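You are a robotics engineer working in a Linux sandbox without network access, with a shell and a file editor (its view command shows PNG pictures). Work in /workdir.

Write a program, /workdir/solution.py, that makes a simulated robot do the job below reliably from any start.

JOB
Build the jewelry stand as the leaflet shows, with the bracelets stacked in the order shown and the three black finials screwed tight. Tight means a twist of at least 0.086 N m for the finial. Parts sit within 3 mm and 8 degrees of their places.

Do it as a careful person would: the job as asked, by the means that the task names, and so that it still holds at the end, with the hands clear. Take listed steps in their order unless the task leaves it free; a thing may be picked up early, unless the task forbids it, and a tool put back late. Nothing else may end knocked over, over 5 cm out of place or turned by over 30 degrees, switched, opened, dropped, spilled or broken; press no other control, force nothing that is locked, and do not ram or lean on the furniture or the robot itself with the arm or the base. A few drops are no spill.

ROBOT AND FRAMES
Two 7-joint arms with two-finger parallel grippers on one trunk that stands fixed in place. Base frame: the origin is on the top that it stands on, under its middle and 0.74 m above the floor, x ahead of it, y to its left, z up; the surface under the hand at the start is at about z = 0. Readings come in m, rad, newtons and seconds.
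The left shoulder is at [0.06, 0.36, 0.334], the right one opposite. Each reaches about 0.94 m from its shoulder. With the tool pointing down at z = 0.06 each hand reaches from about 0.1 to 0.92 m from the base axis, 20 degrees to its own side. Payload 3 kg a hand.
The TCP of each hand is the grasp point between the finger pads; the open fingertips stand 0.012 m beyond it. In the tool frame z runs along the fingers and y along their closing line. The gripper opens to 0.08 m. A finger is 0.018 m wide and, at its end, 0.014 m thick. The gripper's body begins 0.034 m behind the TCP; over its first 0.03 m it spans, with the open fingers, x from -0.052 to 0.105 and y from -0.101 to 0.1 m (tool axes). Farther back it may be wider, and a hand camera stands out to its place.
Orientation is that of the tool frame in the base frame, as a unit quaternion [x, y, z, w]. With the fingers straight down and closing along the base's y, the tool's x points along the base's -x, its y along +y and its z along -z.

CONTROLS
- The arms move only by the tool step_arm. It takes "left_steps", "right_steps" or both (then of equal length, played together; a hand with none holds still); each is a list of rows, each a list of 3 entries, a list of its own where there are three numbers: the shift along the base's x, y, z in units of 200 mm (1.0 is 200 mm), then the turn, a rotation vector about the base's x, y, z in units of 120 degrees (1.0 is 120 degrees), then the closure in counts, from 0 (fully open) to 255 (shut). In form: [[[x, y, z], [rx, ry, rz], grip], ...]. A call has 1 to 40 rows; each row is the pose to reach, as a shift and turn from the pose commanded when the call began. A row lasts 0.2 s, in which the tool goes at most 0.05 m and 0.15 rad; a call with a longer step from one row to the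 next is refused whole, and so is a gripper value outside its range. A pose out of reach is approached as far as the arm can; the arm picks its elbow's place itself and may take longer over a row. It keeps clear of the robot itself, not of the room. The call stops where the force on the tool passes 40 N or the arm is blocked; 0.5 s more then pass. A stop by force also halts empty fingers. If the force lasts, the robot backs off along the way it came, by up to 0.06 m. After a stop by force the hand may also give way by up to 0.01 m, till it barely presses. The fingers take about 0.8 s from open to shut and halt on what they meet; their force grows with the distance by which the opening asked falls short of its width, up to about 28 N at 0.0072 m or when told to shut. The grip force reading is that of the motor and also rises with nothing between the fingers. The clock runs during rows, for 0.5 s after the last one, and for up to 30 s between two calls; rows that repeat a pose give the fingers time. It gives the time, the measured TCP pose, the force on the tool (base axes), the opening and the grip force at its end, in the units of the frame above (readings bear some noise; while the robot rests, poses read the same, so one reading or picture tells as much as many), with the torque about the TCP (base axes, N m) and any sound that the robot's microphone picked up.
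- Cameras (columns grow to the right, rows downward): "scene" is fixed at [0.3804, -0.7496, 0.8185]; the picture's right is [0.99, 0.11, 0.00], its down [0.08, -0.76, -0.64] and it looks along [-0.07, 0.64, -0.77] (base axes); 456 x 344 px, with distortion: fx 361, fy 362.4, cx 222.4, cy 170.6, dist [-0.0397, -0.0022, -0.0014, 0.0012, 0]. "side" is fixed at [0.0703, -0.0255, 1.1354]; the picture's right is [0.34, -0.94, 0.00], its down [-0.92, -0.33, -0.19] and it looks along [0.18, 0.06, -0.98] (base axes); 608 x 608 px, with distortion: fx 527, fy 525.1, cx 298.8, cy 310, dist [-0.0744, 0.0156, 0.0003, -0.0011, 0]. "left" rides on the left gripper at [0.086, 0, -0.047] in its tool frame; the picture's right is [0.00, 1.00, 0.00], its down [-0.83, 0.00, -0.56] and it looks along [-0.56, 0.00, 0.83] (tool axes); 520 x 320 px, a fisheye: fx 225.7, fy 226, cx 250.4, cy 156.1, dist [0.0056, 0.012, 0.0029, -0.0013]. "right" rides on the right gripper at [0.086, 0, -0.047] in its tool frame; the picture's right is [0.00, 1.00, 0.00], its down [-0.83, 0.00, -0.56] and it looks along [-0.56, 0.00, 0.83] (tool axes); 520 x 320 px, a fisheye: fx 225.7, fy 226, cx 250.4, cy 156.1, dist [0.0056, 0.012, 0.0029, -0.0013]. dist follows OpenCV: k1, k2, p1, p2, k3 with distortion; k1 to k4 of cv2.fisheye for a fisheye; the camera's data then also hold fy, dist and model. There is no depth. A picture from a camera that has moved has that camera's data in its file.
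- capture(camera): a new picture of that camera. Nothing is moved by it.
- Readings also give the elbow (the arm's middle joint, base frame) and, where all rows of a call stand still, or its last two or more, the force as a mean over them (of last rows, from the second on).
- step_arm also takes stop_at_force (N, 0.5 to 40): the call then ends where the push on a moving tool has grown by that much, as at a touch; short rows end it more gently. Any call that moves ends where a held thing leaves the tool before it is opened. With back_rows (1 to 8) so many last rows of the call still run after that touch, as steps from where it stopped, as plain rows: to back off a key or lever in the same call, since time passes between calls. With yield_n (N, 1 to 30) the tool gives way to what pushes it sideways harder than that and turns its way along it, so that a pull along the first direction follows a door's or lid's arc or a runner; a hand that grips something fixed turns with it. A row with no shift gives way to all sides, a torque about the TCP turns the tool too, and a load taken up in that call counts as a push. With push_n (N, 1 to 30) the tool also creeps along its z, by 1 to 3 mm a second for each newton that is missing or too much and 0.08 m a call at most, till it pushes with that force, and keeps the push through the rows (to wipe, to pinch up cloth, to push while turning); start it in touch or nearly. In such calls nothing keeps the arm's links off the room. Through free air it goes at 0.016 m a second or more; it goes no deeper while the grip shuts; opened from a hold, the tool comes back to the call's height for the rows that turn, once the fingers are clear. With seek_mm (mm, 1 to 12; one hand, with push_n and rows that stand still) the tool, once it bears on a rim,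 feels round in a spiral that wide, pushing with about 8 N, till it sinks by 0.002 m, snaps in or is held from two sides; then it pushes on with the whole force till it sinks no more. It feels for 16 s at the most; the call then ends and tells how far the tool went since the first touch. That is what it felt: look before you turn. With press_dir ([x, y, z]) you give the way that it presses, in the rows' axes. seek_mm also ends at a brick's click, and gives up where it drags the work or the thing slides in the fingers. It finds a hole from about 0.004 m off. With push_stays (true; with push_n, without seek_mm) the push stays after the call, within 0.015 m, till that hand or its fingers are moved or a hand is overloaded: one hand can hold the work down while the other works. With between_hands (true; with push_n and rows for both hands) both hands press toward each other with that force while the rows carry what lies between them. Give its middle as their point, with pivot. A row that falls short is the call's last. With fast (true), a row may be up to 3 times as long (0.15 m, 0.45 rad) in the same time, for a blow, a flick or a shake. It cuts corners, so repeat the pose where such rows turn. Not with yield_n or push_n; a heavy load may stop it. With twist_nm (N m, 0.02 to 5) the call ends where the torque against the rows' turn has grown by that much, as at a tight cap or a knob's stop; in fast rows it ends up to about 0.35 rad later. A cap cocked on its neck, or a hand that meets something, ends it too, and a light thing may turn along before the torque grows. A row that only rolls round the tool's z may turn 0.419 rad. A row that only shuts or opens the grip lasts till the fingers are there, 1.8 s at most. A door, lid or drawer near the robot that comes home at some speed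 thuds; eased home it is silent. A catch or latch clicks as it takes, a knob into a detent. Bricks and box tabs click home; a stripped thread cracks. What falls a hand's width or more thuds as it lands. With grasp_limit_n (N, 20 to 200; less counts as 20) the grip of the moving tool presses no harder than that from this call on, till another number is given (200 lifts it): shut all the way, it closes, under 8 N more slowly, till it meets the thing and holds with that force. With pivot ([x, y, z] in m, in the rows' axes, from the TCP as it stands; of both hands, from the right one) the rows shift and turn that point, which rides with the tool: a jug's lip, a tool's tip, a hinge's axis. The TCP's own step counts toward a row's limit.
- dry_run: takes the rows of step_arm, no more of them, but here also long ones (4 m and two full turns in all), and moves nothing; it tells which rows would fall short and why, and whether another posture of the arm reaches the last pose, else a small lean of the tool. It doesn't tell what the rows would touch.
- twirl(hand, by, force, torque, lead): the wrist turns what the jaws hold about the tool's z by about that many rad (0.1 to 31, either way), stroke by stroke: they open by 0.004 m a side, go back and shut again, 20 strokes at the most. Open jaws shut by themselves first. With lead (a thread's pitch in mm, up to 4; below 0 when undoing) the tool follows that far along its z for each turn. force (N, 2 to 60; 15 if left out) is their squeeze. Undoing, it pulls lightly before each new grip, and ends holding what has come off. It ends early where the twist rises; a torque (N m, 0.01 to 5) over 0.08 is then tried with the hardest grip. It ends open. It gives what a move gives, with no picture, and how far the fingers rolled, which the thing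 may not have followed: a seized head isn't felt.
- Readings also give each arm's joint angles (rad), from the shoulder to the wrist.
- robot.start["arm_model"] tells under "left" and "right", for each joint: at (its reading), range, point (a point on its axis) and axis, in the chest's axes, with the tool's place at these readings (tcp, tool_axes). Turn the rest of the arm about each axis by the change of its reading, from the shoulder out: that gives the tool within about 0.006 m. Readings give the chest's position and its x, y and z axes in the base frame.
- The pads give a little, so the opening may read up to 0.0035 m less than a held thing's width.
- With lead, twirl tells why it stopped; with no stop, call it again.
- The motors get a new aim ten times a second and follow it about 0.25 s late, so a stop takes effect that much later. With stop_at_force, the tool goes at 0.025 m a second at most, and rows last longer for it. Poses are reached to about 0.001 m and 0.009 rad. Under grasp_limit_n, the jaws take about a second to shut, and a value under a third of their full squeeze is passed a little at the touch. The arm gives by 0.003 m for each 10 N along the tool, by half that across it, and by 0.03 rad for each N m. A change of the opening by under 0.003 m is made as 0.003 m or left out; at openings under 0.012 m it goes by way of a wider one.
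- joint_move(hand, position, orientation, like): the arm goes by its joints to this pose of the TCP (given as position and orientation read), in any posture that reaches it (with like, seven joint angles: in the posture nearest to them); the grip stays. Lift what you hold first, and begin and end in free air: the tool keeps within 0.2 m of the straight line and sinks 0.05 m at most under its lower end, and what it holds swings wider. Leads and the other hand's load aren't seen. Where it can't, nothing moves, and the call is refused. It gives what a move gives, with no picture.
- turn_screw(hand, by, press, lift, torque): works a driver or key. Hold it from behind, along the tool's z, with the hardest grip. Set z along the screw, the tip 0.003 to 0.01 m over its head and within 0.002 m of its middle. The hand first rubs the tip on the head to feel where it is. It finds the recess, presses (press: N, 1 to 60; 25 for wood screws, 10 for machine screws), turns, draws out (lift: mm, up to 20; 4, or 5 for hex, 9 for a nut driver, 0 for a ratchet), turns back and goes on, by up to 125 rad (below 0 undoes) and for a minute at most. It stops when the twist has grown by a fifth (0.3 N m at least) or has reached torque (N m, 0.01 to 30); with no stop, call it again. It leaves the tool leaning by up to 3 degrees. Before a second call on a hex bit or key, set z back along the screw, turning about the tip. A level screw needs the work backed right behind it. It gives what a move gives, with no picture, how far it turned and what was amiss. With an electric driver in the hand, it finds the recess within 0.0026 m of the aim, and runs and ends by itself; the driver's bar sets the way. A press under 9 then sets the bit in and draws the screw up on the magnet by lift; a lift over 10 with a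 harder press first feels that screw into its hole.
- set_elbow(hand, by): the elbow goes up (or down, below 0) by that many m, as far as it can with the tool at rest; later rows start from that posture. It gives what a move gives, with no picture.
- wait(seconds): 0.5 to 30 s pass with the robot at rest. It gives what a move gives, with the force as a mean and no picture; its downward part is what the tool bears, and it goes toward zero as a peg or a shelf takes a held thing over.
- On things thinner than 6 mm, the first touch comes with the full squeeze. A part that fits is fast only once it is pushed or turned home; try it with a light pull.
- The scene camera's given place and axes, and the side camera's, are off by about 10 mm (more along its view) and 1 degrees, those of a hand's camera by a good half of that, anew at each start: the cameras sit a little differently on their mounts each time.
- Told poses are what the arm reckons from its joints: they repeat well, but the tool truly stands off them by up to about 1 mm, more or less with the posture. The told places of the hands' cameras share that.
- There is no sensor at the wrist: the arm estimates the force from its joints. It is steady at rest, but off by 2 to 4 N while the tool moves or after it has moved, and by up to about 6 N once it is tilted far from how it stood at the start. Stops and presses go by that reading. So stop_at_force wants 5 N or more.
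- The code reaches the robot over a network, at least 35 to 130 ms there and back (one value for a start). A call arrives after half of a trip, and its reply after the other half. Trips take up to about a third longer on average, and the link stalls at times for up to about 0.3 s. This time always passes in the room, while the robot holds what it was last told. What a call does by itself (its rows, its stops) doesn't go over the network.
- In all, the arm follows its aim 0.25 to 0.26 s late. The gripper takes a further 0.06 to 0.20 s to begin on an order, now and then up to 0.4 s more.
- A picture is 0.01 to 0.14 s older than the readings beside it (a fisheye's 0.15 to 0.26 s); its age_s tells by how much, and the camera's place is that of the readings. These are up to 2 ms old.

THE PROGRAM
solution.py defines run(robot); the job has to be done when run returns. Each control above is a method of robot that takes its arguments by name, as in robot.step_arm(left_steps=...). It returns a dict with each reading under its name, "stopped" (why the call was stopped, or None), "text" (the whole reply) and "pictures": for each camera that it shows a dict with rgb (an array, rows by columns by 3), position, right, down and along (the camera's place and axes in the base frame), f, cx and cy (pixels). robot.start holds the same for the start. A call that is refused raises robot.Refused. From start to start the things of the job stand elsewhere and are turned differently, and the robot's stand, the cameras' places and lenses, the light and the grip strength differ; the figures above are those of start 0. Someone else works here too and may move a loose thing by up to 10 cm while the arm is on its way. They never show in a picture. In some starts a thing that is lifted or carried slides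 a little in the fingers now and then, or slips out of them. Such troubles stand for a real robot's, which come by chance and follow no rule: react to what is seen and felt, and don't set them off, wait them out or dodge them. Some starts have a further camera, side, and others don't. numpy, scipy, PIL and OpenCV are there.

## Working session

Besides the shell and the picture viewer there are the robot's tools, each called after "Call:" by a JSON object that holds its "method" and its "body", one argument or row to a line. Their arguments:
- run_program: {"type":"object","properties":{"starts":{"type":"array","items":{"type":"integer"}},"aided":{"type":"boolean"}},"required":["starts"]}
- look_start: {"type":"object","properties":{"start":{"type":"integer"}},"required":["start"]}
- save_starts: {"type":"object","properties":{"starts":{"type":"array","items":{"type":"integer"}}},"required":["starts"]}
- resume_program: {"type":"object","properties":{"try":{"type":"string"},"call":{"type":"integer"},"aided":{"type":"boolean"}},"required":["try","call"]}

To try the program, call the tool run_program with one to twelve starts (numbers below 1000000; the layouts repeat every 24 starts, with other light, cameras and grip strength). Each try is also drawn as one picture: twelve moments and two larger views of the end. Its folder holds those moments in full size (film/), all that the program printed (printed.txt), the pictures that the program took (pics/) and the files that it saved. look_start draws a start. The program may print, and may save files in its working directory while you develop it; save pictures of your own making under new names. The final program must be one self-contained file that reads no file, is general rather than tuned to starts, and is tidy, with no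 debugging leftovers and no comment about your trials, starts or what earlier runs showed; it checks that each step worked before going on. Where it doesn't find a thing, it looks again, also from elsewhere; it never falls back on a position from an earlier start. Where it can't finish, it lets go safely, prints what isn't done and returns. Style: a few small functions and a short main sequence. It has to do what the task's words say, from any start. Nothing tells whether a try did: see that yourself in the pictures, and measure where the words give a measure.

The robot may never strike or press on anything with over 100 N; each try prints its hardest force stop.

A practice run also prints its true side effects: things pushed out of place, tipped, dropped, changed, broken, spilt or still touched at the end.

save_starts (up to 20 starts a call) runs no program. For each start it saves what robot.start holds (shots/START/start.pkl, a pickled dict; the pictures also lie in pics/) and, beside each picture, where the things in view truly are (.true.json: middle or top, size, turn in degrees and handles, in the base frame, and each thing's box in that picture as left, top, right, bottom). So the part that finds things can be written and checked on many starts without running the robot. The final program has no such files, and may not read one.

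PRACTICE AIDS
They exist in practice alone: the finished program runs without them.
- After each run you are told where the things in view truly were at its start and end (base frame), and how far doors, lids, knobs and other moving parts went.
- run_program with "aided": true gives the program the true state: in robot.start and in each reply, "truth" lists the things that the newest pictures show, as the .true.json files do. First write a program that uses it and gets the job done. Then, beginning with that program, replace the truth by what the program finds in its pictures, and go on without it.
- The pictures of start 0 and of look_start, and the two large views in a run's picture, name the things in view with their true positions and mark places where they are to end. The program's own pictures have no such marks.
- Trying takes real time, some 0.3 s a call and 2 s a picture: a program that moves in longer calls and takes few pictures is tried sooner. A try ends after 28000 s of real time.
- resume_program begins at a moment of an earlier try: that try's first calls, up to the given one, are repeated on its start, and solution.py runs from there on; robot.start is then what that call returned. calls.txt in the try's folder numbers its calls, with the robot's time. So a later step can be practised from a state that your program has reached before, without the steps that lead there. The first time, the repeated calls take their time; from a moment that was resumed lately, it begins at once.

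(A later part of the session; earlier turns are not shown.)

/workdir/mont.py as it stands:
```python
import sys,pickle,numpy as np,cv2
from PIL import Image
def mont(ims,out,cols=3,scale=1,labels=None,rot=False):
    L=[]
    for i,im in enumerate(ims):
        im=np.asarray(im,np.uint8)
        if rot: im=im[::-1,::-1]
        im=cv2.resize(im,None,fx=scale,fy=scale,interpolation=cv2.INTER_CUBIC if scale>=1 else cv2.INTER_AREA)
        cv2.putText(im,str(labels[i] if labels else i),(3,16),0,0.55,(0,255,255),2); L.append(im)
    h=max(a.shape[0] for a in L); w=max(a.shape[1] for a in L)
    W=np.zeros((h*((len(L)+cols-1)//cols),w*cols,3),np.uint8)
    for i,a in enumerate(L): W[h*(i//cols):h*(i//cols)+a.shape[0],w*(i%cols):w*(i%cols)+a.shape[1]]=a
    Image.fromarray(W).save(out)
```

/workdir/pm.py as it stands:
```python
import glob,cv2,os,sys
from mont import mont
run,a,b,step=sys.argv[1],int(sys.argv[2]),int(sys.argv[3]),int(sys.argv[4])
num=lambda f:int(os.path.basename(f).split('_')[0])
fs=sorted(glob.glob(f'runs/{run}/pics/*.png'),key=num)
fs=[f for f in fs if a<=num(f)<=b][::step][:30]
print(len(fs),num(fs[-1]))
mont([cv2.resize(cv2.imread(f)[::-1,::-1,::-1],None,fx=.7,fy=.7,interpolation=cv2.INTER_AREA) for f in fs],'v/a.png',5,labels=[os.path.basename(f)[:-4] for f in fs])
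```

Call:
{"method": "run_program", "body": {
  "starts": [127,132,133,134,135,136,137,138,139,140,141,142]
}}

```text
start 127: the program ran to its end; ended at 1864 s after 834 calls; force stops 0; side effects: none; picture: runs/050_start127/film.png
truly, at the start (base frame, m): marble base middle [0.346, 0.0, 0.026], turned -90.0 degrees; bracelet column middle [0.386, -0.198, 0.042], turned 130.0 degrees; resin bracelet middle [0.242, -0.347, 0.014], turned 60.0 degrees; resin bracelet middle [0.127, -0.211, 0.008], turned 59.0 degrees; resin bracelet middle [0.43, -0.361, 0.014], turned -128.0 degrees; ring cone middle [0.402, 0.187, 0.035], turned 14.0 degrees; ring cone middle [0.451, 0.031, 0.035], turned -55.0 degrees; earring cup middle [0.308, -0.198, 0.015], turned 0.0 degrees; tall brass post middle [0.441, 0.255, 0.111], turned -90.0 degrees; necklace bar middle [0.483, 0.384, 0.015], turned -35.0 degrees; medium brass post middle [0.441, 0.31, 0.091], turned -90.0 degrees; necklace bar middle [0.228, -0.011, 0.015], turned -102.0 degrees; short brass post middle [0.441, 0.2, 0.071], turned -90.0 degrees; necklace bar middle [0.328, 0.421, 0.009], turned 173.0 degrees; finial middle [0.489, 0.239, 0.018], turned 67.0 degrees; finial middle [0.385, 0.354, 0.018], turned -159.0 degrees
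truly, at the end (base frame, m): marble base middle [0.35, 0.002, 0.026], turned -88.0 degrees; bracelet column middle [0.321, 0.089, 0.06], turned 162.0 degrees; resin bracelet middle [0.322, 0.089, 0.032], turned -59.0 degrees; resin bracelet middle [0.321, 0.089, 0.048], turned 135.0 degrees; resin bracelet middle [0.322, 0.089, 0.064], turned 118.0 degrees; ring cone middle [0.319, -0.035, 0.053], turned 96.0 degrees; ring cone middle [0.318, 0.014, 0.053], turned -96.0 degrees; earring cup middle [0.325, -0.097, 0.027], turned 17.0 degrees; tall brass post middle [0.395, 0.093, 0.129], turned -88.0 degrees; necklace bar middle [0.483, 0.384, 0.015], turned -35.0 degrees; medium brass post middle [0.398, 0.003, 0.109], turned -178.0 degrees; necklace bar middle [0.228, -0.011, 0.015], turned -102.0 degrees; short brass post middle [0.508, 0.045, 0.006], turned 172.0 degrees; necklace bar middle [0.328, 0.421, 0.009], turned 173.0 degrees; finial middle [0.489, 0.239, 0.018], turned 67.0 degrees; finial middle [0.385, 0.354, 0.018], turned -159.0 degrees
Trying again: the short post slipped out of the fingers.
Trying again: the short post cannot be gripped where it lies.
Trying again: the short post cannot be gripped where it lies.
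Not done: the short post could not be fitted. Still to be fitted: short post, bar, finial.

start 132: the program ran to its end; ended at 1646 s after 983 calls; force stops 0; side effects: none; picture: runs/050_start132/film.png
truly, at the start (base frame, m): marble base middle [0.346, -0.05, 0.026], turned -90.0 degrees; bracelet column middle [0.469, -0.248, 0.042], turned 75.0 degrees; resin bracelet middle [0.189, -0.339, 0.012], turned 79.0 degrees; resin bracelet middle [0.286, -0.265, 0.014], turned -90.0 degrees; resin bracelet middle [0.283, -0.478, 0.011], turned 77.0 degrees; ring cone middle [0.466, 0.05, 0.035], turned -90.0 degrees; ring cone middle [0.359, 0.122, 0.035], turned 151.0 degrees; earring cup middle [0.464, -0.125, 0.015], turned -90.0 degrees; tall brass post middle [0.441, 0.205, 0.111], turned -90.0 degrees; necklace bar middle [0.207, -0.014, 0.013], turned -98.0 degrees; medium brass post middle [0.441, 0.26, 0.091], turned -90.0 degrees; necklace bar middle [0.354, 0.224, 0.023], turned -55.0 degrees; short brass post middle [0.441, 0.15, 0.071], turned -90.0 degrees; necklace bar middle [0.469, 0.347, 0.015], turned -64.0 degrees; finial middle [0.21, 0.099, 0.016], turned -46.0 degrees; finial middle [0.378, 0.389, 0.012], turned 131.0 degrees
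truly, at the end (base frame, m): marble base middle [0.346, -0.05, 0.026], turned -90.0 degrees; bracelet column middle [0.321, 0.038, 0.06], turned 158.0 degrees; resin bracelet middle [0.319, 0.038, 0.032], turned 53.0 degrees; resin bracelet middle [0.32, 0.038, 0.048], turned -31.0 degrees; resin bracelet middle [0.32, 0.038, 0.064], turned 153.0 degrees; ring cone middle [0.314, -0.086, 0.053], turned -136.0 degrees; ring cone middle [0.314, -0.038, 0.053], turned -157.0 degrees; earring cup middle [0.318, -0.148, 0.027], turned -27.0 degrees; tall brass post middle [0.394, 0.04, 0.129], turned -89.0 degrees; necklace bar middle [0.395, 0.04, 0.223], turned -90.0 degrees; medium brass post middle [0.394, -0.05, 0.109], turned -178.0 degrees; necklace bar middle [0.394, -0.05, 0.183], turned -92.0 degrees; short brass post middle [0.394, -0.14, 0.089], turned -88.0 degrees; necklace bar middle [0.394, -0.14, 0.143], turned 90.0 degrees; finial middle [0.394, -0.05, 0.195], turned -90.0 degrees; finial middle [0.394, -0.14, 0.155], turned 22.0 degrees
Trying again: the finial has moved.

start 133: the program ran to its end; ended at 1762 s after 1030 calls; force stops 0; side effects: none; picture: runs/050_start133/film.png
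truly, at the start (base frame, m): marble base middle [0.346, 0.05, 0.026], turned -90.0 degrees; bracelet column middle [0.467, -0.128, 0.042], turned -109.0 degrees; resin bracelet middle [0.126, -0.152, 0.008], turned -31.0 degrees; resin bracelet middle [0.25, -0.304, 0.014], turned -105.0 degrees; resin bracelet middle [0.455, -0.346, 0.014], turned -78.0 degrees; ring cone middle [0.48, 0.17, 0.035], turned -17.0 degrees; ring cone middle [0.458, 0.041, 0.035], turned 127.0 degrees; earring cup middle [0.464, -0.025, 0.015], turned -90.0 degrees; tall brass post middle [0.441, 0.305, 0.111], turned -90.0 degrees; necklace bar middle [0.235, 0.316, 0.019], turned -58.0 degrees; medium brass post middle [0.441, 0.36, 0.091], turned -90.0 degrees; necklace bar middle [0.306, 0.29, 0.023], turned -90.0 degrees; short brass post middle [0.441, 0.25, 0.071], turned -90.0 degrees; necklace bar middle [0.379, 0.317, 0.022], turned 130.0 degrees; finial middle [0.398, 0.484, 0.012], turned -86.0 degrees; finial middle [0.317, 0.447, 0.018], turned -126.0 degrees
truly, at the end (base frame, m): marble base middle [0.346, 0.05, 0.026], turned -90.0 degrees; bracelet column middle [0.32, 0.138, 0.06], turned -161.0 degrees; resin bracelet middle [0.32, 0.138, 0.032], turned 168.0 degrees; resin bracelet middle [0.32, 0.139, 0.048], turned -122.0 degrees; resin bracelet middle [0.321, 0.139, 0.064], turned 71.0 degrees; ring cone middle [0.314, 0.062, 0.053], turned -45.0 degrees; ring cone middle [0.314, 0.014, 0.053], turned 80.0 degrees; earring cup middle [0.318, -0.047, 0.027], turned -57.0 degrees; tall brass post middle [0.394, 0.14, 0.129], turned -89.0 degrees; necklace bar middle [0.394, 0.14, 0.223], turned 90.0 degrees; medium brass post middle [0.394, 0.05, 0.109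], turned -178.0 degrees; necklace bar middle [0.394, 0.05, 0.183], turned 89.0 degrees; short brass post middle [0.394, -0.04, 0.089], turned -178.0 degrees; necklace bar middle [0.394, -0.04, 0.143], turned -93.0 degrees; finial middle [0.394, 0.05, 0.195], turned -114.0 degrees; finial middle [0.394, 0.14, 0.235], turned -32.0 degrees
Trying again: the column has moved.

start 134: the program ran to its end; ended at 1916 s after 1026 calls; force stops 0; side effects: none; picture: runs/050_start134/film.png
truly, at the start (base frame, m): marble base middle [0.346, 0.05, 0.026], turned -90.0 degrees; bracelet column middle [0.4, -0.145, 0.042], turned -62.0 degrees; resin bracelet middle [0.172, -0.223, 0.008], turned 98.0 degrees; resin bracelet middle [0.286, -0.165, 0.014], turned -90.0 degrees; resin bracelet middle [0.481, -0.257, 0.014], turned -108.0 degrees; ring cone middle [0.466, 0.15, 0.035], turned -90.0 degrees; ring cone middle [0.471, 0.069, 0.035], turned -91.0 degrees; earring cup middle [0.464, -0.025, 0.015], turned -90.0 degrees; tall brass post middle [0.441, 0.305, 0.111], turned -90.0 degrees; necklace bar middle [0.216, 0.283, 0.017], turned 62.0 degrees; medium brass post middle [0.441, 0.36, 0.091], turned -90.0 degrees; necklace bar middle [0.306, 0.29, 0.023], turned -90.0 degrees; short brass post middle [0.441, 0.25, 0.071], turned -90.0 degrees; necklace bar middle [0.502, 0.395, 0.014], turned 65.0 degrees; finial middle [0.226, 0.12, 0.018], turned -107.0 degrees; finial middle [0.339, 0.504, 0.012], turned 37.0 degrees
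truly, at the end (base frame, m): marble base middle [0.346, 0.05, 0.026], turned -90.0 degrees; bracelet column middle [0.32, 0.138, 0.06], turned 178.0 degrees; resin bracelet middle [0.32, 0.138, 0.032], turned 70.0 degrees; resin bracelet middle [0.32, 0.139, 0.048], turned -90.0 degrees; resin bracelet middle [0.321, 0.139, 0.064], turned -123.0 degrees; ring cone middle [0.314, 0.062, 0.053], turned -106.0 degrees; ring cone middle [0.313, 0.014, 0.053], turned -162.0 degrees; earring cup middle [0.319, -0.047, 0.027], turned -55.0 degrees; tall brass post middle [0.394, 0.14, 0.129], turned -88.0 degrees; necklace bar middle [0.394, 0.14, 0.223], turned -93.0 degrees; medium brass post middle [0.394, 0.05, 0.109], turned -179.0 degrees; necklace bar middle [0.394, 0.05, 0.183], turned 87.0 degrees; short brass post middle [0.393, -0.04, 0.089], turned -179.0 degrees; necklace bar middle [0.394, -0.04, 0.143], turned 90.0 degrees; finial middle [0.394, 0.14, 0.235], turned 152.0 degrees; finial middle [0.393, -0.04, 0.155], turned -68.0 degrees

start 135: the program ran to its end; ended at 1700 s after 993 calls; force stops 0; side effects: none; picture: runs/050_start135/film.png
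truly, at the start (base frame, m): marble base middle [0.346, -0.05, 0.026], turned -90.0 degrees; bracelet column middle [0.417, -0.271, 0.042], turned 58.0 degrees; resin bracelet middle [0.219, -0.409, 0.014], turned 121.0 degrees; resin bracelet middle [0.236, -0.273, 0.014], turned 10.0 degrees; resin bracelet middle [0.343, -0.362, 0.014], turned 89.0 degrees; ring cone middle [0.455, 0.057, 0.035], turned 100.0 degrees; ring cone middle [0.447, 0.005, 0.035], turned -108.0 degrees; earring cup middle [0.464, -0.125, 0.015], turned -90.0 degrees; tall brass post middle [0.441, 0.205, 0.111], turned -90.0 degrees; necklace bar middle [0.217, 0.222, 0.018], turned -150.0 degrees; medium brass post middle [0.441, 0.26, 0.091], turned -90.0 degrees; necklace bar middle [0.235, 0.007, 0.015], turned 85.0 degrees; short brass post middle [0.441, 0.15, 0.071], turned -90.0 degrees; necklace bar middle [0.326, 0.19, 0.023], turned -120.0 degrees; finial middle [0.238, 0.397, 0.012], turned 34.0 degrees; finial middle [0.435, 0.365, 0.012], turned -5.0 degrees
truly, at the end (base frame, m): marble base middle [0.346, -0.05, 0.026], turned -90.0 degrees; bracelet column middle [0.32, 0.038, 0.06], turned 97.0 degrees; resin bracelet middle [0.321, 0.038, 0.032], turned 26.0 degrees; resin bracelet middle [0.321, 0.037, 0.048], turned 87.0 degrees; resin bracelet middle [0.32, 0.039, 0.064], turned 137.0 degrees; ring cone middle [0.315, -0.086, 0.053], turned 72.0 degrees; ring cone middle [0.315, -0.038, 0.053], turned 85.0 degrees; earring cup middle [0.319, -0.148, 0.027], turned -32.0 degrees; tall brass post middle [0.394, 0.04, 0.129], turned 93.0 degrees; necklace bar middle [0.394, -0.05, 0.183], turned 89.0 degrees; medium brass post middle [0.394, -0.05, 0.109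], turned -177.0 degrees; necklace bar middle [0.394, 0.04, 0.223], turned 90.0 degrees; short brass post middle [0.394, -0.14, 0.089], turned -87.0 degrees; necklace bar middle [0.394, -0.14, 0.143], turned -90.0 degrees; finial middle [0.394, -0.14, 0.155], turned -45.0 degrees; finial middle [0.394, -0.05, 0.195], turned 11.0 degrees
Trying again: the column has moved.

start 136: the program ran to its end; ended at 2015 s after 1110 calls; force stops 0; side effects: none; picture: runs/050_start136/film.png
truly, at the start (base frame, m): marble base middle [0.349, 0.041, 0.026], turned -90.0 degrees; bracelet column middle [0.459, -0.179, 0.042], turned 162.0 degrees; resin bracelet middle [0.202, -0.324, 0.012], turned -155.0 degrees; resin bracelet middle [0.126, -0.156, 0.008], turned 80.0 degrees; resin bracelet middle [0.441, -0.309, 0.014], turned -71.0 degrees; ring cone middle [0.464, 0.155, 0.035], turned 48.0 degrees; ring cone middle [0.37, -0.125, 0.035], turned -96.0 degrees; earring cup middle [0.468, 0.038, 0.015], turned -93.0 degrees; tall brass post middle [0.444, 0.295, 0.111], turned -90.0 degrees; necklace bar middle [0.206, 0.039, 0.009], turned -89.0 degrees; medium brass post middle [0.444, 0.35, 0.091], turned -90.0 degrees; necklace bar middle [0.464, 0.429, 0.015], turned -122.0 degrees; short brass post middle [0.444, 0.24, 0.071], turned -90.0 degrees; necklace bar middle [0.2, 0.38, 0.01], turned -16.0 degrees; finial middle [0.489, 0.318, 0.018], turned -78.0 degrees; finial middle [0.287, 0.448, 0.015], turned -148.0 degrees
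truly, at the end (base frame, m): marble base middle [0.349, 0.04, 0.026], turned -90.0 degrees; bracelet column middle [0.323, 0.128, 0.06], turned -98.0 degrees; resin bracelet middle [0.323, 0.129, 0.032], turned -169.0 degrees; resin bracelet middle [0.323, 0.128, 0.048], turned -68.0 degrees; resin bracelet middle [0.324, 0.128, 0.064], turned -65.0 degrees; ring cone middle [0.317, 0.053, 0.053], turned 27.0 degrees; ring cone middle [0.317, 0.005, 0.053], turned -141.0 degrees; earring cup middle [0.321, -0.057, 0.027], turned 14.0 degrees; tall brass post middle [0.397, 0.13, 0.129], turned 90.0 degrees; necklace bar middle [0.397, 0.04, 0.183], turned -91.0 degrees; medium brass post middle [0.397, 0.04, 0.109], turned -177.0 degrees; necklace bar middle [0.397, -0.049, 0.143], turned 89.0 degrees; short brass post middle [0.397, -0.05, 0.089], turned -178.0 degrees; necklace bar middle [0.397, 0.13, 0.223], turned 90.0 degrees; finial middle [0.397, -0.05, 0.155], turned 5.0 degrees; finial middle [0.397, 0.04, 0.195], turned 146.0 degrees
Trying again: the column slipped out of the fingers.

start 137: the program ran to its end; ended at 1651 s after 930 calls; force stops 0; side effects: none; picture: runs/050_start137/film.png
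truly, at the start (base frame, m): marble base middle [0.346, 0.05, 0.026], turned -90.0 degrees; bracelet column middle [0.365, -0.172, 0.042], turned 36.0 degrees; resin bracelet middle [0.286, -0.28, 0.014], turned -90.0 degrees; resin bracelet middle [0.217, -0.176, 0.014], turned 71.0 degrees; resin bracelet middle [0.481, -0.31, 0.014], turned 81.0 degrees; ring cone middle [0.476, 0.113, 0.035], turned -104.0 degrees; ring cone middle [0.466, 0.054, 0.035], turned -143.0 degrees; earring cup middle [0.464, -0.025, 0.015], turned -90.0 degrees; tall brass post middle [0.441, 0.305, 0.111], turned -90.0 degrees; necklace bar middle [0.229, 0.235, 0.015], turned -2.0 degrees; medium brass post middle [0.441, 0.36, 0.091], turned -90.0 degrees; necklace bar middle [0.258, 0.47, 0.013], turned 156.0 degrees; short brass post middle [0.441, 0.25, 0.071], turned -90.0 degrees; necklace bar middle [0.38, 0.361, 0.02], turned -116.0 degrees; finial middle [0.2, 0.333, 0.012], turned -15.0 degrees; finial middle [0.243, 0.081, 0.018], turned 111.0 degrees
truly, at the end (base frame, m): marble base middle [0.346, 0.05, 0.026], turned -90.0 degrees; bracelet column middle [0.321, 0.138, 0.06], turned -112.0 degrees; resin bracelet middle [0.321, 0.138, 0.032], turned 118.0 degrees; resin bracelet middle [0.321, 0.138, 0.048], turned -81.0 degrees; resin bracelet middle [0.321, 0.139, 0.064], turned 7.0 degrees; ring cone middle [0.314, 0.014, 0.053], turned -169.0 degrees; ring cone middle [0.315, 0.062, 0.053], turned 142.0 degrees; earring cup middle [0.319, -0.048, 0.027], turned -57.0 degrees; tall brass post middle [0.394, 0.14, 0.129], turned 93.0 degrees; necklace bar middle [0.394, 0.14, 0.223], turned -92.0 degrees; medium brass post middle [0.394, 0.05, 0.109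], turned -178.0 degrees; necklace bar middle [0.394, 0.05, 0.183], turned 90.0 degrees; short brass post middle [0.394, -0.04, 0.089], turned -180.0 degrees; necklace bar middle [0.394, -0.04, 0.143], turned -90.0 degrees; finial middle [0.394, -0.04, 0.155], turned -131.0 degrees; finial middle [0.394, 0.14, 0.235], turned 44.0 degrees
Trying again: the bar has moved.

start 138: the program ran to its end; ended at 2340 s after 1298 calls; force stops 0; side effects: none; picture: runs/050_start138/film.png
truly, at the start (base frame, m): marble base middle [0.346, 0.15, 0.026], turned -90.0 degrees; bracelet column middle [0.409, -0.069, 0.042], turned -52.0 degrees; resin bracelet middle [0.286, -0.18, 0.014], turned -90.0 degrees; resin bracelet middle [0.144, -0.138, 0.008], turned 38.0 degrees; resin bracelet middle [0.455, -0.208, 0.014], turned -160.0 degrees; ring cone middle [0.399, 0.342, 0.035], turned 18.0 degrees; ring cone middle [0.485, 0.018, 0.035], turned -173.0 degrees; earring cup middle [0.464, 0.075, 0.015], turned -90.0 degrees; tall brass post middle [0.441, 0.405, 0.111], turned -90.0 degrees; necklace bar middle [0.221, 0.318, 0.015], turned 87.0 degrees; medium brass post middle [0.441, 0.46, 0.091], turned -90.0 degrees; necklace bar middle [0.337, 0.559, 0.014], turned 87.0 degrees; short brass post middle [0.441, 0.35, 0.071], turned -90.0 degrees; necklace bar middle [0.314, 0.406, 0.015], turned -169.0 degrees; finial middle [0.432, 0.511, 0.018], turned -136.0 degrees; finial middle [0.209, 0.491, 0.016], turned 79.0 degrees
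truly, at the end (base frame, m): marble base middle [0.346, 0.15, 0.026], turned -90.0 degrees; bracelet column middle [0.321, 0.238, 0.06], turned -86.0 degrees; resin bracelet middle [0.321, 0.239, 0.032], turned 119.0 degrees; resin bracelet middle [0.32, 0.238, 0.048], turned 29.0 degrees; resin bracelet middle [0.321, 0.239, 0.064], turned -141.0 degrees; ring cone middle [0.314, 0.114, 0.053], turned 80.0 degrees; ring cone middle [0.314, 0.162, 0.053], turned 145.0 degrees; earring cup middle [0.318, 0.052, 0.027], turned -166.0 degrees; tall brass post middle [0.394, 0.24, 0.129], turned 91.0 degrees; necklace bar middle [0.394, 0.24, 0.223], turned -90.0 degrees; medium brass post middle [0.394, 0.15, 0.109], turned -177.0 degrees; necklace bar middle [0.394, 0.06, 0.143], turned -91.0 degrees; short brass post middle [0.394, 0.06, 0.089], turned 3.0 degrees; necklace bar middle [0.394, 0.15, 0.183], turned 89.0 degrees; finial middle [0.394, 0.15, 0.195], turned 38.0 degrees; finial middle [0.394, 0.24, 0.235], turned -45.0 degrees
Trying again: the medium post slipped out of the fingers.
Trying again: the fingers missed the bar.
Trying again: the fingers missed the bar.
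Trying again: the fingers missed the bar.
Trying again: the fingers met something on their way down to the finial.

start 139: the program ran to its end; ended at 1704 s after 957 calls; force stops 0; side effects: none; picture: runs/050_start139/film.png
truly, at the start (base frame, m): marble base middle [0.346, 0.0, 0.026], turned -90.0 degrees; bracelet column middle [0.469, -0.179, 0.042], turned -96.0 degrees; resin bracelet middle [0.191, -0.349, 0.012], turned 74.0 degrees; resin bracelet middle [0.12, -0.217, 0.008], turned -65.0 degrees; resin bracelet middle [0.486, -0.298, 0.014], turned -5.0 degrees; ring cone middle [0.455, 0.093, 0.035], turned 158.0 degrees; ring cone middle [0.466, 0.03, 0.035], turned -90.0 degrees; earring cup middle [0.466, -0.047, 0.015], turned 9.0 degrees; tall brass post middle [0.441, 0.255, 0.111], turned -90.0 degrees; necklace bar middle [0.23, 0.212, 0.015], turned -135.0 degrees; medium brass post middle [0.441, 0.31, 0.091], turned -90.0 degrees; necklace bar middle [0.28, 0.434, 0.009], turned 179.0 degrees; short brass post middle [0.441, 0.2, 0.071], turned -90.0 degrees; necklace bar middle [0.356, 0.24, 0.023], turned -90.0 degrees; finial middle [0.199, 0.334, 0.012], turned -52.0 degrees; finial middle [0.313, 0.302, 0.018], turned 174.0 degrees
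truly, at the end (base frame, m): marble base middle [0.346, 0.0, 0.026], turned -90.0 degrees; bracelet column middle [0.32, 0.089, 0.06], turned -82.0 degrees; resin bracelet middle [0.322, 0.088, 0.032], turned 178.0 degrees; resin bracelet middle [0.321, 0.087, 0.048], turned -23.0 degrees; resin bracelet middle [0.321, 0.088, 0.064], turned 57.0 degrees; ring cone middle [0.314, 0.012, 0.053], turned 130.0 degrees; ring cone middle [0.314, -0.036, 0.053], turned -133.0 degrees; earring cup middle [0.319, -0.097, 0.027], turned 26.0 degrees; tall brass post middle [0.394, 0.09, 0.129], turned 90.0 degrees; necklace bar middle [0.394, 0.09, 0.223], turned -90.0 degrees; medium brass post middle [0.394, 0.0, 0.109], turned -179.0 degrees; necklace bar middle [0.394, 0.0, 0.183], turned 90.0 degrees; short brass post middle [0.394, -0.09, 0.089], turned -178.0 degrees; necklace bar middle [0.395, -0.09, 0.143], turned -90.0 degrees; finial middle [0.394, 0.09, 0.235], turned -106.0 degrees; finial middle [0.394, 0.0, 0.195], turned 159.0 degrees
Trying again: the yellow bracelet has moved.

start 140: the program ran to its end; ended at 1754 s after 949 calls; force stops 0; side effects: none; picture: runs/050_start140/film.png
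truly, at the start (base frame, m): marble base middle [0.346, 0.15, 0.026], turned -90.0 degrees; bracelet column middle [0.471, -0.01, 0.042], turned -86.0 degrees; resin bracelet middle [0.269, -0.17, 0.014], turned -117.0 degrees; resin bracelet middle [0.286, -0.065, 0.014], turned -90.0 degrees; resin bracelet middle [0.438, -0.161, 0.014], turned -157.0 degrees; ring cone middle [0.398, 0.319, 0.035], turned -167.0 degrees; ring cone middle [0.402, 0.371, 0.035], turned -60.0 degrees; earring cup middle [0.462, 0.126, 0.015], turned -7.0 degrees; tall brass post middle [0.441, 0.405, 0.111], turned -90.0 degrees; necklace bar middle [0.309, 0.549, 0.015], turned -9.0 degrees; medium brass post middle [0.441, 0.46, 0.091], turned -90.0 degrees; necklace bar middle [0.306, 0.39, 0.023], turned -90.0 degrees; short brass post middle [0.441, 0.35, 0.071], turned -90.0 degrees; necklace bar middle [0.493, 0.528, 0.015], turned 37.0 degrees; finial middle [0.204, 0.461, 0.012], turned -52.0 degrees; finial middle [0.226, 0.604, 0.012], turned 160.0 degrees
truly, at the end (base frame, m): marble base middle [0.346, 0.15, 0.026], turned -90.0 degrees; bracelet column middle [0.321, 0.238, 0.06], turned 102.0 degrees; resin bracelet middle [0.32, 0.238, 0.032], turned -86.0 degrees; resin bracelet middle [0.32, 0.238, 0.048], turned 124.0 degrees; resin bracelet middle [0.321, 0.238, 0.064], turned 22.0 degrees; ring cone middle [0.314, 0.162, 0.053], turned -137.0 degrees; ring cone middle [0.315, 0.114, 0.053], turned 56.0 degrees; earring cup middle [0.318, 0.052, 0.027], turned -67.0 degrees; tall brass post middle [0.394, 0.24, 0.129], turned 87.0 degrees; necklace bar middle [0.394, 0.06, 0.143], turned -92.0 degrees; medium brass post middle [0.394, 0.15, 0.109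], turned 2.0 degrees; necklace bar middle [0.394, 0.24, 0.223], turned -89.0 degrees; short brass post middle [0.394, 0.06, 0.089], turned -178.0 degrees; necklace bar middle [0.394, 0.15, 0.183], turned -92.0 degrees; finial middle [0.394, 0.24, 0.235], turned -147.0 degrees; finial middle [0.394, 0.15, 0.195], turned -18.0 degrees
Trying again: the fingers missed the teal bracelet.

start 141: the program ran to its end; ended at 1709 s after 977 calls; force stops 0; side effects: none; picture: runs/050_start141/film.png
truly, at the start (base frame, m): marble base middle [0.322, 0.131, 0.026], turned -101.0 degrees; bracelet column middle [0.472, -0.058, 0.042], turned -91.0 degrees; resin bracelet middle [0.197, -0.225, 0.012], turned 41.0 degrees; resin bracelet middle [0.131, -0.11, 0.008], turned -9.0 degrees; resin bracelet middle [0.406, -0.188, 0.014], turned -21.0 degrees; ring cone middle [0.473, 0.225, 0.035], turned -176.0 degrees; ring cone middle [0.364, -0.064, 0.035], turned -83.0 degrees; earring cup middle [0.464, 0.075, 0.015], turned -90.0 degrees; tall brass post middle [0.441, 0.405, 0.111], turned -90.0 degrees; necklace bar middle [0.217, 0.455, 0.015], turned -111.0 degrees; medium brass post middle [0.441, 0.46, 0.091], turned -90.0 degrees; necklace bar middle [0.342, 0.554, 0.014], turned 11.0 degrees; short brass post middle [0.441, 0.35, 0.071], turned -90.0 degrees; necklace bar middle [0.329, 0.435, 0.022], turned -145.0 degrees; finial middle [0.476, 0.422, 0.018], turned -78.0 degrees; finial middle [0.205, 0.586, 0.012], turned 41.0 degrees
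truly, at the end (base frame, m): marble base middle [0.322, 0.131, 0.026], turned -101.0 degrees; bracelet column middle [0.313, 0.222, 0.06], turned -56.0 degrees; resin bracelet middle [0.313, 0.223, 0.032], turned 14.0 degrees; resin bracelet middle [0.314, 0.222, 0.048], turned -17.0 degrees; resin bracelet middle [0.315, 0.224, 0.064], turned 70.0 degrees; ring cone middle [0.284, 0.102, 0.053], turned 93.0 degrees; ring cone middle [0.293, 0.15, 0.053], turned -67.0 degrees; earring cup middle [0.275, 0.041, 0.027], turned -130.0 degrees; tall brass post middle [0.386, 0.21, 0.129], turned -100.0 degrees; necklace bar middle [0.386, 0.21, 0.223], turned 79.0 degrees; medium brass post middle [0.369, 0.122, 0.109], turned -9.0 degrees; necklace bar middle [0.352, 0.033, 0.143], turned -101.0 degrees; short brass post middle [0.352, 0.034, 0.089], turned -11.0 degrees; necklace bar middle [0.369, 0.122, 0.183], turned -103.0 degrees; finial middle [0.369, 0.122, 0.195], turned -14.0 degrees; finial middle [0.386, 0.21, 0.235], turned -101.0 degrees

start 142: the program ran to its end; ended at 1683 s after 958 calls; force stops 0; side effects: none; picture: runs/050_start142/film.png
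truly, at the start (base frame, m): marble base middle [0.346, -0.05, 0.026], turned -90.0 degrees; bracelet column middle [0.47, -0.265, 0.042], turned 171.0 degrees; resin bracelet middle [0.234, -0.399, 0.014], turned -119.0 degrees; resin bracelet middle [0.266, -0.264, 0.014], turned -150.0 degrees; resin bracelet middle [0.403, -0.4, 0.014], turned 79.0 degrees; ring cone middle [0.478, -0.049, 0.035], turned 23.0 degrees; ring cone middle [0.481, -0.185, 0.035], turned 140.0 degrees; earring cup middle [0.469, 0.03, 0.015], turned 13.0 degrees; tall brass post middle [0.441, 0.205, 0.111], turned -90.0 degrees; necklace bar middle [0.427, 0.346, 0.015], turned 99.0 degrees; medium brass post middle [0.441, 0.26, 0.091], turned -90.0 degrees; necklace bar middle [0.321, 0.213, 0.023], turned 103.0 degrees; short brass post middle [0.441, 0.15, 0.071], turned -90.0 degrees; necklace bar middle [0.223, 0.301, 0.015], turned -142.0 degrees; finial middle [0.488, 0.206, 0.018], turned -22.0 degrees; finial middle [0.288, 0.405, 0.012], turned -92.0 degrees
truly, at the end (base frame, m): marble base middle [0.346, -0.05, 0.026], turned -90.0 degrees; bracelet column middle [0.32, 0.038, 0.06], turned -104.0 degrees; resin bracelet middle [0.32, 0.039, 0.032], turned 150.0 degrees; resin bracelet middle [0.32, 0.038, 0.048], turned -45.0 degrees; resin bracelet middle [0.321, 0.038, 0.064], turned 141.0 degrees; ring cone middle [0.314, -0.038, 0.053], turned 63.0 degrees; ring cone middle [0.314, -0.086, 0.053], turned -55.0 degrees; earring cup middle [0.318, -0.149, 0.027], turned -35.0 degrees; tall brass post middle [0.394, 0.04, 0.129], turned -89.0 degrees; necklace bar middle [0.394, -0.14, 0.143], turned -92.0 degrees; medium brass post middle [0.394, -0.05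, 0.109], turned -178.0 degrees; necklace bar middle [0.394, -0.05, 0.183], turned 88.0 degrees; short brass post middle [0.394, -0.14, 0.089], turned -88.0 degrees; necklace bar middle [0.394, 0.04, 0.223], turned 90.0 degrees; finial middle [0.394, -0.05, 0.195], turned 61.0 degrees; finial middle [0.394, 0.04, 0.235], turned 15.0 degrees
Trying again: the cup slipped out of the fingers.
Trying again: the teal bracelet slipped out of the fingers.
```

```bash
cd /workdir; grep -c "Not done" runs/050*/printed.txt | tr '\n' ' '; rm -rf good050; cp -r src good050; cp solution.py solution050.py; cmp solution.py runs/050_start142/solution.py && echo same; ls runs/050_start127/pics | grep png | sed 's/.png//' | sort -n | tail -130 | tr '\n' ' '
```

```text
runs/050_start127/printed.txt:1 runs/050_start132/printed.txt:0 runs/050_start133/printed.txt:0 runs/050_start134/printed.txt:0 runs/050_start135/printed.txt:0 runs/050_start136/printed.txt:0 runs/050_start137/printed.txt:0 runs/050_start138/printed.txt:0 runs/050_start139/printed.txt:0 runs/050_start140/printed.txt:0 runs/050_start141/printed.txt:0 runs/050_start142/printed.txt:0 same
277_right 281_right 284_right 292_right 298_left 302_left 305_left 308_left 312_left 315_left 320_left 325_left 329_left 332_left 340_left 343_left 346_left 349_left 352_left 357_right 360_right 364_right 369_right 374_right 377_right 384_right 389_left 392_left 395_left 398_left 401_left 404_left 408_left 414_left 419_left 422_left 429_left 434_left 438_left 442_left 447_left 452_left 455_left 480_left 483_left 516_left 521_left 524_left 528_left 533_left 543_right 546_right 551_left 554_left 557_left 560_left 565_right 568_right 571_right 574_right 578_right 586_right 589_right 593_right 596_right 600_right 609_right 612_right 615_right 618_right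 624_left 631_left 634_left 638_left 641_left 648_left 656_left 659_left 664_left 667_left 672_left 680_left 683_left 687_left 690_left 696_left 705_left 708_left 712_left 715_left 721_left 728_left 731_left 734_left 737_left 744_right 747_right 751_left 754_left 757_left 760_left 763_left 766_left 769_left 772_left 778_right 786_left 789_left 792_left 795_left 801_right 809_left 812_left 815_left 818_left 825_left 834_left 837_left 841_left 844_left 850_left 857_left 860_left 864_left 867_left 874_left 883_right 886_right 889_right 892_right 
```

View /workdir/runs/050_start127/film.png

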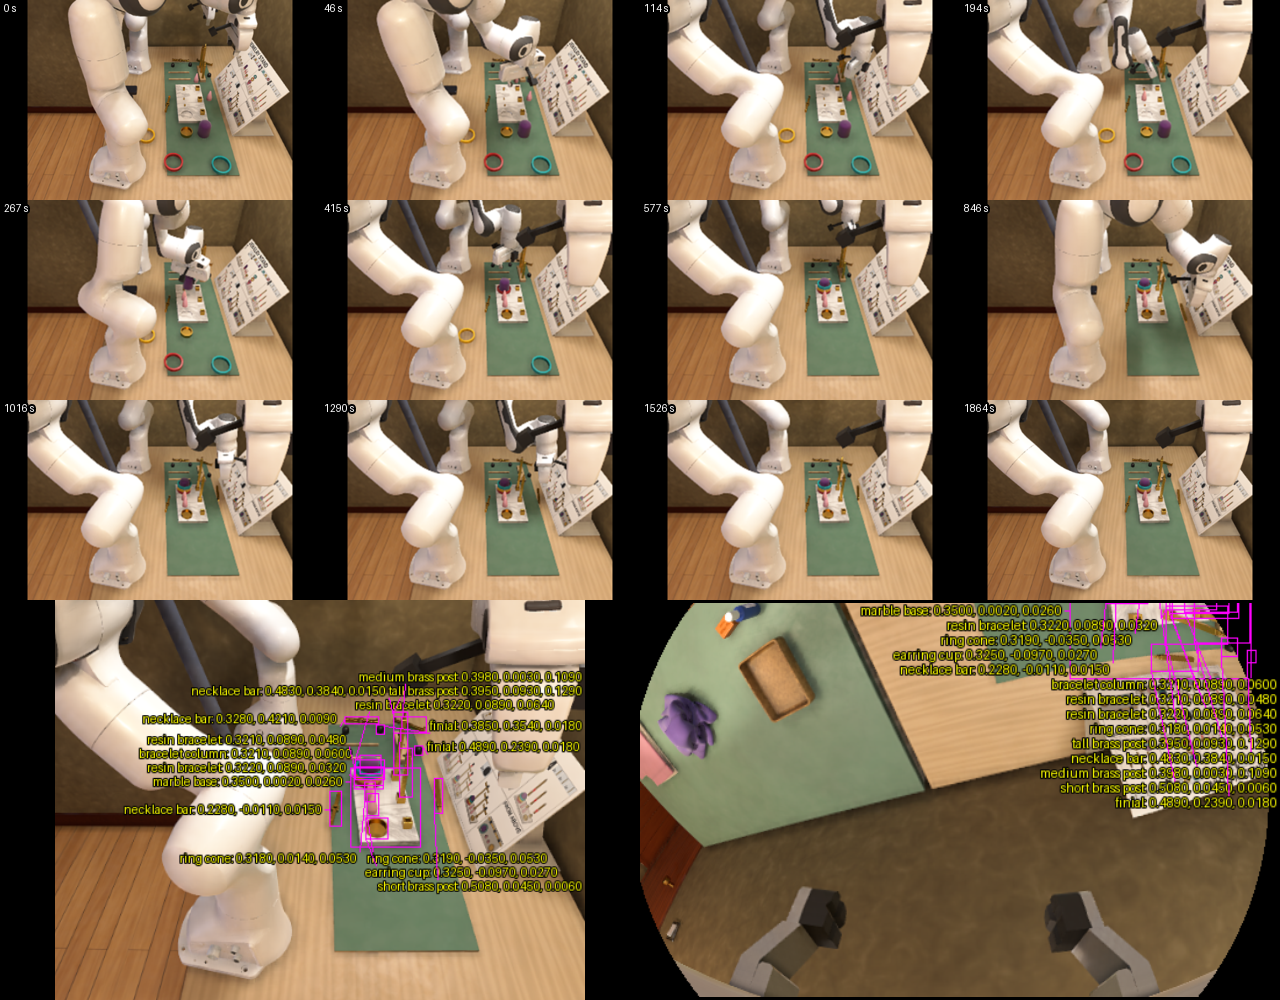

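```bash
cd /workdir && python3 pm.py 050_start127 521 892 3; awk 'NR>480{d=$2-p; if(d>15) printf "%s:%s(+%d) ", $1,$2,d} {p=$2}' runs/050_start127/calls.txt
```

```text
28 886
513:803.9(+25) 547:876.6(+26) 568:945.7(+33) 590:1016.4(+30) 600:1062.5(+29) 614:1109.6(+30) 623:1152.8(+23) 636:1197.9(+31) 645:1241.1(+29) 660:1289.5(+30) 669:1327.9(+20) 681:1369.1(+31) 715:1449.5(+32) 724:1480.6(+17) 737:1525.1(+32) 746:1555.9(+17) 759:1598.8(+30) 769:1636.5(+17) 784:1687.5(+30) 793:1731.1(+27) 806:1774.7(+30) 816:1816.0(+24) 830:1858.7(+30) 
```

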